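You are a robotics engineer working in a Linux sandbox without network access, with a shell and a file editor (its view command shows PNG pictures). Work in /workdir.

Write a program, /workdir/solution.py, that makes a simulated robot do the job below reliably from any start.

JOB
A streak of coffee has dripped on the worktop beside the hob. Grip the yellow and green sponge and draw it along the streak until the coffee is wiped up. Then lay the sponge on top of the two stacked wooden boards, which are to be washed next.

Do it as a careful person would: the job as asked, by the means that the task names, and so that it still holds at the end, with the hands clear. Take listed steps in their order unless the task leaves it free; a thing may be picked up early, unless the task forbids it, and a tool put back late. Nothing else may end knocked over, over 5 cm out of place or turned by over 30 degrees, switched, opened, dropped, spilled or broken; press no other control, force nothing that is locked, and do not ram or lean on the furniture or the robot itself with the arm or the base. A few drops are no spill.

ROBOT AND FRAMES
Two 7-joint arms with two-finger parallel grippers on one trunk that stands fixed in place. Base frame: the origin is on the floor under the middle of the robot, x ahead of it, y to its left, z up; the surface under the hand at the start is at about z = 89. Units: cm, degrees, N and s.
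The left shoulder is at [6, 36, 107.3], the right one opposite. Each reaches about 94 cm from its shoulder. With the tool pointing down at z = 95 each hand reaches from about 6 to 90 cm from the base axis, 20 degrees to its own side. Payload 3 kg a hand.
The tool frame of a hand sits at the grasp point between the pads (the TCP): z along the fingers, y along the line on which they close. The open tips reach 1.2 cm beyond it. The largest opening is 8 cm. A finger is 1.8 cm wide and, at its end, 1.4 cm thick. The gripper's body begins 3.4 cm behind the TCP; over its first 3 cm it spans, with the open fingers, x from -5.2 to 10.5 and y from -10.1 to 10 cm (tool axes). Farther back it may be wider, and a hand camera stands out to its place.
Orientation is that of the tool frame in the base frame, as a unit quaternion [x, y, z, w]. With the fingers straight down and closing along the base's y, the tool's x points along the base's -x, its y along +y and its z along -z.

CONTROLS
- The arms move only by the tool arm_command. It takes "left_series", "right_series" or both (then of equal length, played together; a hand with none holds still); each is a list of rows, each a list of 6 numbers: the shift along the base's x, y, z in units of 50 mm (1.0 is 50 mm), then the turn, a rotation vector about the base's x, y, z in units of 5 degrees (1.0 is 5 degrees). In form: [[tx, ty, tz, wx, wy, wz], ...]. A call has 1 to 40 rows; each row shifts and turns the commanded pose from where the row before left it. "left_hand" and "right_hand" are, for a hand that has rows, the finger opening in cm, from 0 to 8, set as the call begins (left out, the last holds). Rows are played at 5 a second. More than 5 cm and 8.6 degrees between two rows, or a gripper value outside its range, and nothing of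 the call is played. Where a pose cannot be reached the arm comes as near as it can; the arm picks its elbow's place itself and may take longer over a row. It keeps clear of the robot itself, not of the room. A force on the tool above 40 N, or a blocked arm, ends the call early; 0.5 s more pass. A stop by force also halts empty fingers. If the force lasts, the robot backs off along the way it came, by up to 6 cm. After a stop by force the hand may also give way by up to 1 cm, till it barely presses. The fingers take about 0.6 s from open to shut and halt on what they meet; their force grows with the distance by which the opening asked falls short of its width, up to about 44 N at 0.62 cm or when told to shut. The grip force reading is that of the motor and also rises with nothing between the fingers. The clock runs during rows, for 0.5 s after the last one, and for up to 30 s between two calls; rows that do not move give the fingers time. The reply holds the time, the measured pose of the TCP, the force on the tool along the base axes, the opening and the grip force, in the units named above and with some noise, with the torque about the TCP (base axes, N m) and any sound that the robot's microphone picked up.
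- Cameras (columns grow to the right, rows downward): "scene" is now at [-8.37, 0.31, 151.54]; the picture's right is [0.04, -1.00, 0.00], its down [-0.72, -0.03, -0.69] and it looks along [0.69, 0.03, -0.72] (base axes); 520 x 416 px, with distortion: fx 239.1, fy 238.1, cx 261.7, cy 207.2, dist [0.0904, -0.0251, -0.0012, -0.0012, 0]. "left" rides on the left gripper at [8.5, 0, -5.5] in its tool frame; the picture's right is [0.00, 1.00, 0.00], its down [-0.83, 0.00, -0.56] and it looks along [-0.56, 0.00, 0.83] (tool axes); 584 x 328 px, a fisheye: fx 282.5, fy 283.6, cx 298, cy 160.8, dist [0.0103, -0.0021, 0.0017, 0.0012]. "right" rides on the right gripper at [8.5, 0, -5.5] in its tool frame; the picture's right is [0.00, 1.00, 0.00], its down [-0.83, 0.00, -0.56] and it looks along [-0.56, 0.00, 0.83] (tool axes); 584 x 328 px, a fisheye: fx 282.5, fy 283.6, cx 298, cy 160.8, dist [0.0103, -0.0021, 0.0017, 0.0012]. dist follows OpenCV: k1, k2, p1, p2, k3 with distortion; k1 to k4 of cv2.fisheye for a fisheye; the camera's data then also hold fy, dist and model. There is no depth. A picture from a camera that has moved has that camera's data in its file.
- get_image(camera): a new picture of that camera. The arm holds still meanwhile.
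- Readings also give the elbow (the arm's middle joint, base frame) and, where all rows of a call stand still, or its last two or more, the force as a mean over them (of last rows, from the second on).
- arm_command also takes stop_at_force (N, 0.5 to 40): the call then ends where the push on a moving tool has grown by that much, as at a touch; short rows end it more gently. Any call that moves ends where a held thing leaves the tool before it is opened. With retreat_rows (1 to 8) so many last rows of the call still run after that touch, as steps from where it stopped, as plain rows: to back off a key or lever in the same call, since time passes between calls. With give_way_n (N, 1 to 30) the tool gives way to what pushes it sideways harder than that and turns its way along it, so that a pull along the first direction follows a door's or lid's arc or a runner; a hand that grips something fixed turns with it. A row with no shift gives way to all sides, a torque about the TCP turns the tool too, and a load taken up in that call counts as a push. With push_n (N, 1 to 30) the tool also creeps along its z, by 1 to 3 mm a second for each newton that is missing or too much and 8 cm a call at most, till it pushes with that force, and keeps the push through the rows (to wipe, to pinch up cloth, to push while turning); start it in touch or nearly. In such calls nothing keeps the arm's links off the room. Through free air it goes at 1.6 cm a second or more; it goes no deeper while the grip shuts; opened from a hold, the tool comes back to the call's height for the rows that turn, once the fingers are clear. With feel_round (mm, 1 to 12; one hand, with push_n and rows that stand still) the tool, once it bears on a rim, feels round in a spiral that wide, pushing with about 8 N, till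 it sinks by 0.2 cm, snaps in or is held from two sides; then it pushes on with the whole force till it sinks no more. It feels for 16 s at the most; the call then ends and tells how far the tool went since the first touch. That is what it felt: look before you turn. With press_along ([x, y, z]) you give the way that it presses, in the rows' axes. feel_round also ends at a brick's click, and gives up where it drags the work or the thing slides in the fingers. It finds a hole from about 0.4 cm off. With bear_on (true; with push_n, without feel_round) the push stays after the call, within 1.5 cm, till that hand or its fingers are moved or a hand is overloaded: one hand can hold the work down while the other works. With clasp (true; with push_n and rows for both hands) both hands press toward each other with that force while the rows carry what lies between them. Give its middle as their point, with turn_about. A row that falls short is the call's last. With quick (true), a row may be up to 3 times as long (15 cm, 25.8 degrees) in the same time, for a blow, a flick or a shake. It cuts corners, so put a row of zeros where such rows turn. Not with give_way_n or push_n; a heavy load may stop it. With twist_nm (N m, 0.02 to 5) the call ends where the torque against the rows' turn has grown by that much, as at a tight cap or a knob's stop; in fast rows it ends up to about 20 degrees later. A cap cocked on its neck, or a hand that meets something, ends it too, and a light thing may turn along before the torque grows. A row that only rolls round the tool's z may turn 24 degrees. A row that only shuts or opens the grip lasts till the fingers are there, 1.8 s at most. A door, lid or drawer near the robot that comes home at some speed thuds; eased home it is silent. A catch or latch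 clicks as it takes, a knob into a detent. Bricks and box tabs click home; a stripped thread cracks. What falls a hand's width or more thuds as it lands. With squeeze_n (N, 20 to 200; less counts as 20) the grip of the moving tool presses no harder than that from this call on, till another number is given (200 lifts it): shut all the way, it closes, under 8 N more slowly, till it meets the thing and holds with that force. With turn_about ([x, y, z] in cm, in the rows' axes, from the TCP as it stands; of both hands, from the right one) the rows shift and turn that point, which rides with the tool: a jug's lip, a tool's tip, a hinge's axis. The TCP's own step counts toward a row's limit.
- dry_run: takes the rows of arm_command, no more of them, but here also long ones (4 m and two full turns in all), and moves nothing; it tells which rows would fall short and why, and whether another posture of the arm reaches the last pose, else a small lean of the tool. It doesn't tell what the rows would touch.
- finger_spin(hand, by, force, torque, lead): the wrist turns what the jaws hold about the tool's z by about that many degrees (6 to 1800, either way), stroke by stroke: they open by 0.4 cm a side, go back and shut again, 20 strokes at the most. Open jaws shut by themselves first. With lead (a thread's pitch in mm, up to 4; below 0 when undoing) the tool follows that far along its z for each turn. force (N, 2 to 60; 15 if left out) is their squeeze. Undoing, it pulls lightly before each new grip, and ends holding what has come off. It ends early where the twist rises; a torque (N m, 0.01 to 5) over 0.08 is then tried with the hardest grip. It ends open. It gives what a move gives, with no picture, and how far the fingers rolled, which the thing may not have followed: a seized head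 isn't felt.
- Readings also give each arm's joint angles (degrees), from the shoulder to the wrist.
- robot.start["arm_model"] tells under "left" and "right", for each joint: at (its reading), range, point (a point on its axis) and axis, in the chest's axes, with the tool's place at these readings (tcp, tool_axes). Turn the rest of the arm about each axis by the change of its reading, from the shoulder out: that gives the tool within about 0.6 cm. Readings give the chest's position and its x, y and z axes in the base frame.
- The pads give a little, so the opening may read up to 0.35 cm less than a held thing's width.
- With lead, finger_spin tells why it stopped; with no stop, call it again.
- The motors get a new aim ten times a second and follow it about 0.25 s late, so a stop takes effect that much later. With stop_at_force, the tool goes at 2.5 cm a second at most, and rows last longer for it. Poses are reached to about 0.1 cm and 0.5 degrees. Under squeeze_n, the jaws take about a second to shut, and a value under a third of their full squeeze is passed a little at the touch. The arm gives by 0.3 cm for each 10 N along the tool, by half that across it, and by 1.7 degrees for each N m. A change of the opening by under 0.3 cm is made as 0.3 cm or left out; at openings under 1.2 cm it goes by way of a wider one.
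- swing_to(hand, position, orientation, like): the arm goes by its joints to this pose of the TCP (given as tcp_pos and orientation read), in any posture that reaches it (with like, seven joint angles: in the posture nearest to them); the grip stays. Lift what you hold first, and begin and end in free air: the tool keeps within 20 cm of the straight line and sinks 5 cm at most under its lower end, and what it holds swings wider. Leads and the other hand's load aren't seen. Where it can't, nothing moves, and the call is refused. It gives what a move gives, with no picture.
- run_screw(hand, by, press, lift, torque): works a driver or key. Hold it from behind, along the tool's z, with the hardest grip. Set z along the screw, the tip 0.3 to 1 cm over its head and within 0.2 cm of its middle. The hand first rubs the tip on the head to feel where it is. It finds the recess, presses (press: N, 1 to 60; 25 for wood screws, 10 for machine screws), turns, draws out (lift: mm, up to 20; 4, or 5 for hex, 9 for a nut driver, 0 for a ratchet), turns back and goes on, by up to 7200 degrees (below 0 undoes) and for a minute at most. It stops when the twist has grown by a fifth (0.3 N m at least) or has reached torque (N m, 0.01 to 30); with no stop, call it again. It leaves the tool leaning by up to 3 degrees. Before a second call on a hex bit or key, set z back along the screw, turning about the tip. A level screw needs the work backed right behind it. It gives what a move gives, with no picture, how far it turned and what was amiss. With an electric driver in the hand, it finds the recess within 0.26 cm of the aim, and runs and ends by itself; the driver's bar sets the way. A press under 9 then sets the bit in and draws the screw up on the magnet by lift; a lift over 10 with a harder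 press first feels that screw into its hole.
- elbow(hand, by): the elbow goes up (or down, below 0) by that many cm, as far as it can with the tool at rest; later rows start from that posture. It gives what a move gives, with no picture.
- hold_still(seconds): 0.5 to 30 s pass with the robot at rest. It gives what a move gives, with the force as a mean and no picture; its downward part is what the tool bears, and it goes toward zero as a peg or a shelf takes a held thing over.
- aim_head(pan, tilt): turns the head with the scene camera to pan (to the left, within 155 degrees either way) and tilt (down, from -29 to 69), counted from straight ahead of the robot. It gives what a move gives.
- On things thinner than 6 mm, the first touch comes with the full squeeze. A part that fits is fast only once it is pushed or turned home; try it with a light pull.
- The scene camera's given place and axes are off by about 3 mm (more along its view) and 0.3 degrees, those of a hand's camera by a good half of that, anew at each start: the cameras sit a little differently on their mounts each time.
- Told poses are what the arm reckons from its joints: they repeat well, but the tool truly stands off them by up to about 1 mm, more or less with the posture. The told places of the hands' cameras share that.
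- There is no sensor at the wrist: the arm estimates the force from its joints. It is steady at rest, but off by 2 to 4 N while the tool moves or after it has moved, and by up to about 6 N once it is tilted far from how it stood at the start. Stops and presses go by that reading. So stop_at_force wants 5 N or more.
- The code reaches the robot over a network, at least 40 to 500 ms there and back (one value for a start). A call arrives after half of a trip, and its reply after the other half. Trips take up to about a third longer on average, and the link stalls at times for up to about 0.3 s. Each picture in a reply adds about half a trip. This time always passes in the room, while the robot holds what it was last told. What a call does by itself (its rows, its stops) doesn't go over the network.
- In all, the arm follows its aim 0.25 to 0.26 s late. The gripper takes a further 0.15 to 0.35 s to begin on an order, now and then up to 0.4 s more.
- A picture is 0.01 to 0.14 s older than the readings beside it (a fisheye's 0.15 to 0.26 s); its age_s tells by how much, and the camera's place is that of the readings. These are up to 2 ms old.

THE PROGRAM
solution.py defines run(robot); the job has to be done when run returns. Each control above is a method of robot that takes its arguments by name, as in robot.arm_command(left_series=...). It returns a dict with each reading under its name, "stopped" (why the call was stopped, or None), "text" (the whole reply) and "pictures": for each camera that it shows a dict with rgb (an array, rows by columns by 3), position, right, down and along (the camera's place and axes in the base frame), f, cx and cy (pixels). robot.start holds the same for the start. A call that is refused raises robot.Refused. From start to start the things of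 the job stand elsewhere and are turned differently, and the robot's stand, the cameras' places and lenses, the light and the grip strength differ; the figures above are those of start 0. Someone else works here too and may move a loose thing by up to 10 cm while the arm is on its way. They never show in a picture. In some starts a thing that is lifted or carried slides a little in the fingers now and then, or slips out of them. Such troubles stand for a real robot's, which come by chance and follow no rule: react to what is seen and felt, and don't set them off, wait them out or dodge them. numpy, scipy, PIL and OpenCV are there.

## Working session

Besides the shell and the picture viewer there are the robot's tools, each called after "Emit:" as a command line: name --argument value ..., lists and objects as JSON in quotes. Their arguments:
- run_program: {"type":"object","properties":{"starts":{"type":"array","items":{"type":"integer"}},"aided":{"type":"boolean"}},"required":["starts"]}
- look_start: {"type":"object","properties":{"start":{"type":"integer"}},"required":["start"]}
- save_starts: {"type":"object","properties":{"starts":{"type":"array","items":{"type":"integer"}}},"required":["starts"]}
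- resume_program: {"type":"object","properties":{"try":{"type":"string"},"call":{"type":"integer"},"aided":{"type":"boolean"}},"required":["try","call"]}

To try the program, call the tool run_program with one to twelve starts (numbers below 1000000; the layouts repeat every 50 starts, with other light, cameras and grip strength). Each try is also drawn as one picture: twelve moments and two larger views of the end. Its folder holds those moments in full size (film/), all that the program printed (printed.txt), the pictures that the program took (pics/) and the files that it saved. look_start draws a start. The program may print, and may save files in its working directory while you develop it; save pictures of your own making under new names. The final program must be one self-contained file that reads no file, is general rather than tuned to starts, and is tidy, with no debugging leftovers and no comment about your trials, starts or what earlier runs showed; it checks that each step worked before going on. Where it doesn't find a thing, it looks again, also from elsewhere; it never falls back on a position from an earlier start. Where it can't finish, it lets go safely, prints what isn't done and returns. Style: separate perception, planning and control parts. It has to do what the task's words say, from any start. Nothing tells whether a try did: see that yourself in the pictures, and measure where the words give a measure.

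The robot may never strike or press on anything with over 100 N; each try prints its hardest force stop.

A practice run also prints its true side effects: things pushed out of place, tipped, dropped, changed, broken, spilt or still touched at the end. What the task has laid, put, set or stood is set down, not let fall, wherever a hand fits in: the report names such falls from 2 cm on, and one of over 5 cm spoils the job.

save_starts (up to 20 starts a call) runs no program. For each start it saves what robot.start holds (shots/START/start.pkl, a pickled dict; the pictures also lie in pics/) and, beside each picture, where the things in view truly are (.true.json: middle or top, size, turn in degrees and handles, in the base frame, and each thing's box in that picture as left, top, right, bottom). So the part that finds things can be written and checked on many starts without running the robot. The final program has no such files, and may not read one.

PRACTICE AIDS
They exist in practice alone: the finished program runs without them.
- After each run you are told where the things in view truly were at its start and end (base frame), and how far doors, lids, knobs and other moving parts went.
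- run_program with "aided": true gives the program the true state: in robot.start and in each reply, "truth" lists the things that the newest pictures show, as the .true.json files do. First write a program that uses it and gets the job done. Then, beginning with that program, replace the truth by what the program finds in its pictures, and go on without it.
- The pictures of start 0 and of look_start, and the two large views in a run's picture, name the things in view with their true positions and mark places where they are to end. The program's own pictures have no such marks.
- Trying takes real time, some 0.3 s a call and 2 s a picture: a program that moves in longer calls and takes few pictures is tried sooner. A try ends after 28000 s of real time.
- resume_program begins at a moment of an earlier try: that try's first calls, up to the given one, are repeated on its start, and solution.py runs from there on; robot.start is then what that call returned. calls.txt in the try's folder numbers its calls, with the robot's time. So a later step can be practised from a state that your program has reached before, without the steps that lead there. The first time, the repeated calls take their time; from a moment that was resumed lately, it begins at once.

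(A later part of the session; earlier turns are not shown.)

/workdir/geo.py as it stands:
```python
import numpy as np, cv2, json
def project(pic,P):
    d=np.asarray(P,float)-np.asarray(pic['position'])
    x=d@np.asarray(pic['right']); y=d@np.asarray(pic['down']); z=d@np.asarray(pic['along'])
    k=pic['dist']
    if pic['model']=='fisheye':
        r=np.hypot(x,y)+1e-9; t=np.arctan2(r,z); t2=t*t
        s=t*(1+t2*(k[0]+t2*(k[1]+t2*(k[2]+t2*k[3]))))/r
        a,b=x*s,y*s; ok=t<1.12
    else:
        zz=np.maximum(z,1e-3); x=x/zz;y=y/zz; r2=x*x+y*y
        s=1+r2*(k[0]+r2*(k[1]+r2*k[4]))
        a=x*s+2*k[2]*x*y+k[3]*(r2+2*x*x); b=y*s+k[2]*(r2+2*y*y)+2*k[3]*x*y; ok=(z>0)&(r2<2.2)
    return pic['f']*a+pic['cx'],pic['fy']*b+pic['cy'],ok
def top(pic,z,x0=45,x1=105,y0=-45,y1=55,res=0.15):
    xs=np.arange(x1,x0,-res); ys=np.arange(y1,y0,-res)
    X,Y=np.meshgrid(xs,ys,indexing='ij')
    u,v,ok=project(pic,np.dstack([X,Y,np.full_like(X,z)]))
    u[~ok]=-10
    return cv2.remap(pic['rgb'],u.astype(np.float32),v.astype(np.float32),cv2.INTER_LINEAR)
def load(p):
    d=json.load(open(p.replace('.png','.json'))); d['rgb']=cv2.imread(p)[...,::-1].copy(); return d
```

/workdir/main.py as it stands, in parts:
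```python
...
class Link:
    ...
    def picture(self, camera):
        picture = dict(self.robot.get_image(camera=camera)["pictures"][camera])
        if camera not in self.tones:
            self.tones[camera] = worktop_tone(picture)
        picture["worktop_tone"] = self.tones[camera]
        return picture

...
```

```bash
cd /workdir && python3 verify.py 014; cmp main.py solution.py && md5sum solution.py runs/013_start26/solution.py runs/014_start49/solution.py; for s in 42 44; do echo == $s; cat runs/014_start$s/calls.txt | tr '\n' ';' | sed 's/arm_command/a/g; s/get_image/IMG/g'; echo; done; grep -n '#' solution.py | grep -v '====' | cut -c1-130; grep -nE 'open\(|import|truth|pickle' solution.py
```

```text
014_start38 streak 30.8 cm2, tint before 1.722 after 0.002 Done: the coffee is wiped up and the sponge lies on the boards.
014_start39 streak 37.7 cm2, tint before 1.236 after -0.003 Done: the coffee is wiped up and the sponge lies on the boards.
014_start40 streak 36.4 cm2, tint before 1.341 after 0.002 Done: the coffee is wiped up and the sponge lies on the boards.
014_start41 streak 32.7 cm2, tint before 1.619 after 0.012 Done: the coffee is wiped up and the sponge lies on the boards.
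014_start42 streak 36.0 cm2, tint before 1.402 after -0.002 Done: the coffee is wiped up and the sponge lies on the boards.
014_start43 streak 35.4 cm2, tint before 1.345 after -0.001 Done: the coffee is wiped up and the sponge lies on the boards.
014_start44 streak 37.2 cm2, tint before 1.295 after 0.001 Done: the coffee is wiped up and the sponge lies on the boards.
014_start45 streak 37.7 cm2, tint before 1.363 after 0.002 Done: the coffee is wiped up and the sponge lies on the boards.
014_start46 streak 36.8 cm2, tint before 1.367 after -0.003 Done: the coffee is wiped up and the sponge lies on the boards.
014_start47 streak 30.3 cm2, tint before 1.619 after 0.004 Done: the coffee is wiped up and the sponge lies on the boards.
014_start48 streak 38.6 cm2, tint before 1.311 after -0.001 Done: the coffee is wiped up and the sponge lies on the boards.
014_start49 streak 30.2 cm2, tint before 1.596 after 0.013 Done: the coffee is wiped up and the sponge lies on the boards.
45de292cf3f3577ec83b1563019d6ecd  solution.py
45de292cf3f3577ec83b1563019d6ecd  runs/013_start26/solution.py
45de292cf3f3577ec83b1563019d6ecd  runs/014_start49/solution.py
== 42
1 1.4 s a;2 2.4 s a;3 2.5 s IMG;4 2.8 s IMG;5 4.8 s aim_head;6 5.0 s IMG;7 6.3 s a;8 7.9 s a;9 8.0 s IMG;10 9.6 s a;11 9.7 s IMG;12 13.0 s a;13 14.7 s a;14 16.3 s a;15 17.3 s a;16 17.4 s IMG;17 21.0 s a;18 22.6 s a;19 24.8 s a;20 26.6 s a;21 26.8 s IMG;22 30.9 s a;23 34.5 s a;24 34.7 s IMG;25 36.2 s a;26 36.3 s IMG;27 39.7 s a;28 41.1 s a;29 42.3 s a;30 43.5 s a;31 44.7 s a;32 46.0 s a;33 46.8 s a;34 47.6 s a;35 47.8 s IMG;36 48.0 s IMG;37 49.5 s a;38 51.1 s a;39 53.1 s a;40 57.4 s a;41 61.6 s a;42 65.6 s a;43 69.7 s a;44 73.7 s a;45 75.3 s a;46 75.4 s IMG;47 78.1 s a;48 82.2 s a;49 82.3 s IMG;50 82.5 s IMG;51 82.7 s IMG;52 87.3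 s a;53 87.4 s IMG;54 88.3 s a;55 90.1 s a;56 92.3 s a;57 94.3 s a;58 95.7 s a;59 95.8 s IMG;60 98.2 s a;
== 44
1 2.0 s a;2 3.3 s a;3 3.5 s IMG;4 3.8 s IMG;5 6.0 s aim_head;6 6.2 s IMG;7 7.6 s a;8 9.9 s a;9 10.1 s IMG;10 11.9 s a;11 14.4 s a;12 15.7 s a;13 17.8 s a;14 19.9 s a;15 21.8 s a;16 23.4 s a;17 26.1 s a;18 26.3 s IMG;19 28.1 s a;20 28.3 s IMG;21 29.9 s a;22 30.1 s IMG;23 33.5 s a;24 36.0 s a;25 37.1 s a;26 37.2 s IMG;27 41.2 s a;28 42.9 s a;29 45.0 s a;30 46.9 s a;31 47.1 s IMG;32 51.3 s a;33 55.0 s a;34 55.1 s IMG;35 56.8 s a;36 57.0 s IMG;37 60.4 s a;38 62.6 s a;39 63.7 s a;40 63.9 s IMG;41 64.2 s IMG;42 65.8 s a;43 67.5 s a;44 69.5 s a;45 73.8 s a;46 78.1 s a;47 82.2 s a;48 86.3 s a;49 90.4 s a;50 92.3 s a;51 92.4 s IMG;52 95.2 s a;53 99.1 s a;54 99.3 s IMG;55 99.6 s IMG;56 99.9 s IMG;57 104.3 s a;58 104.5 s IMG;59 105.4 s a;60 107.1 s a;61 109.2 s a;62 111.1 s a;63 112.6 s a;64 112.8 s IMG;65 115.6 s a;
14:# The things of the job.
18:SCOURER_THICKNESS = 0.7          # the green layer on top of the sponge
20:BOARDS_Z = WORKTOP_Z + 2.4       # top of the two stacked boards
22:# The robot.
24:FULL_REACH = 79.0                # from a shoulder, with the tool pointing down
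25:REACH = FULL_REACH - 2.5         # with some play left to correct an aim
28:FINGERTIP = 1.2                  # how far the tips reach beyond the TCP
49:    yaw: float                   # direction of the long side
276:GRIP_HEIGHT = 2.3                # TCP over the sponge's underside: the tips stay off the top
283:    inland: np.ndarray           # per cell, the distance to the worktop's edge
286:    streak: np.ndarray           # per cell, whether the coffee was there
388:FAST, CARRY, STROKE, CREEP = 3.0, 1.8, 1.0, 0.4      # cm a row
389:PINCH = 3.6                      # opening that holds the soft sponge firmly
395:RESUMPTIONS = 12                 # of one move, after stops that prove to be false alarms
543:LOOK_HEIGHT = 12.0               # TCP over a surface, for a close look
544:SQUARE_OVERHANG = SPONGE_SIZE[0] / 2 + 0.3           # the pinch lengthens it a little
545:CARRY_GAP = 1.7                  # a carried sponge's underside over what it passes
546:STROKES_PER_LANE = 5             # odd, so that the last one leads toward the boards
557:        self.sponge = None       # where it was last seen lying, if that still holds
558:        self.coffee = None       # the cells still to be wiped
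562:    # ---- looking
591:            self.link.picture("scene")       # learns the worktop's tone while little hides it
615:    # ---- handling the sponge
714:    # ---- the steps of the job
785:        self.lay_on_boards()     # also the safe place to let go if some coffee won't come off
7:from dataclasses import dataclass
9:import cv2
10:import numpy as np
11:from scipy import ndimage
12:from scipy.spatial.transform import Rotation
447:    def is_open(self):
451:        return not self.is_open() and self.reading("grasp_force") > HOLDING_FORCE
634:    def slide_into_the_open(self, hand, yaw):
689:                self.slide_into_the_open(hand, yaw)
773:            if not hand.is_open():
```

View /tmp/a.png

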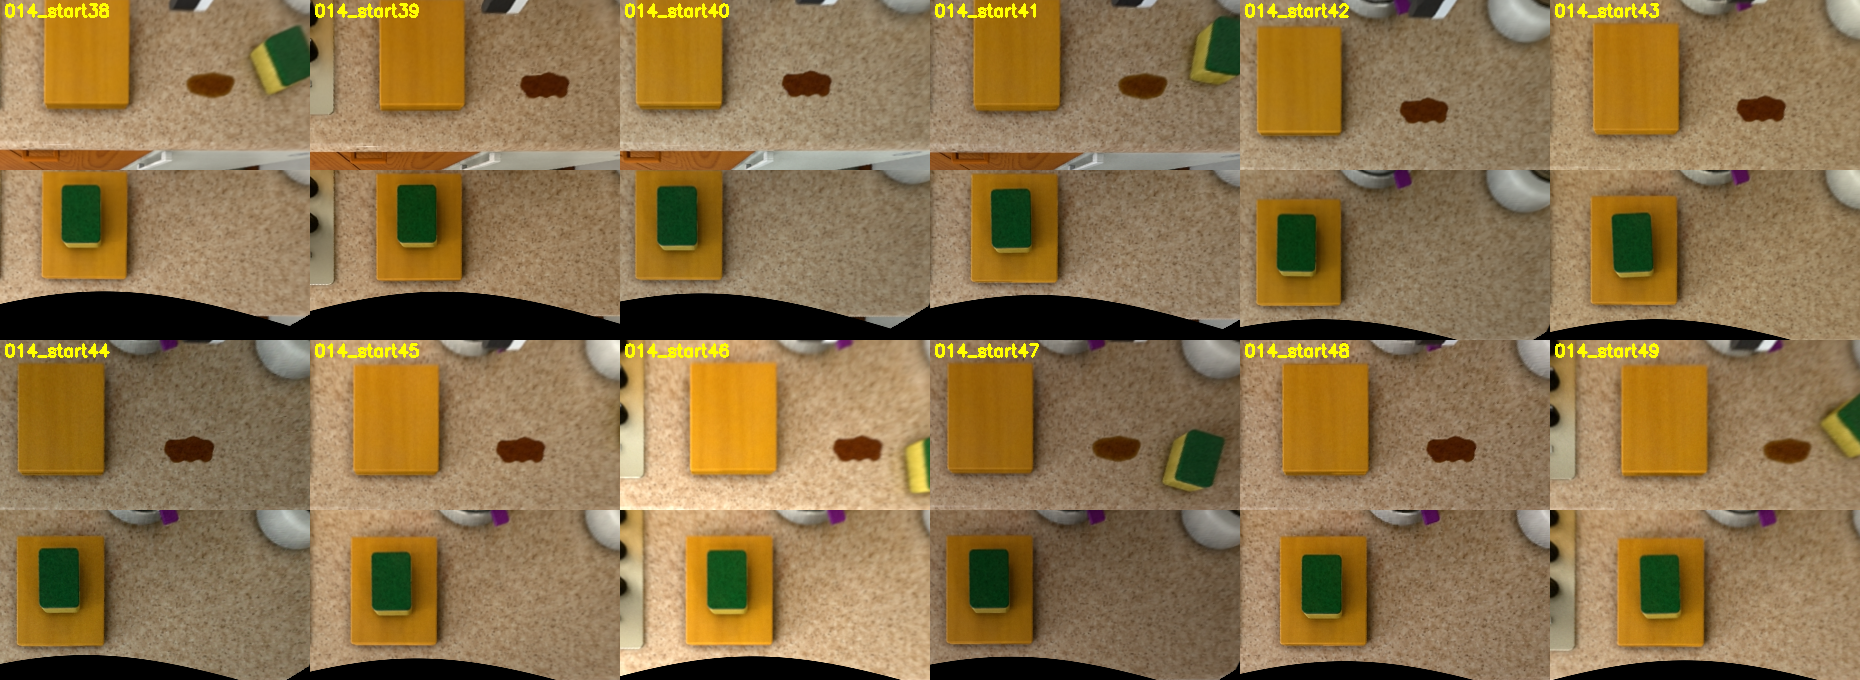

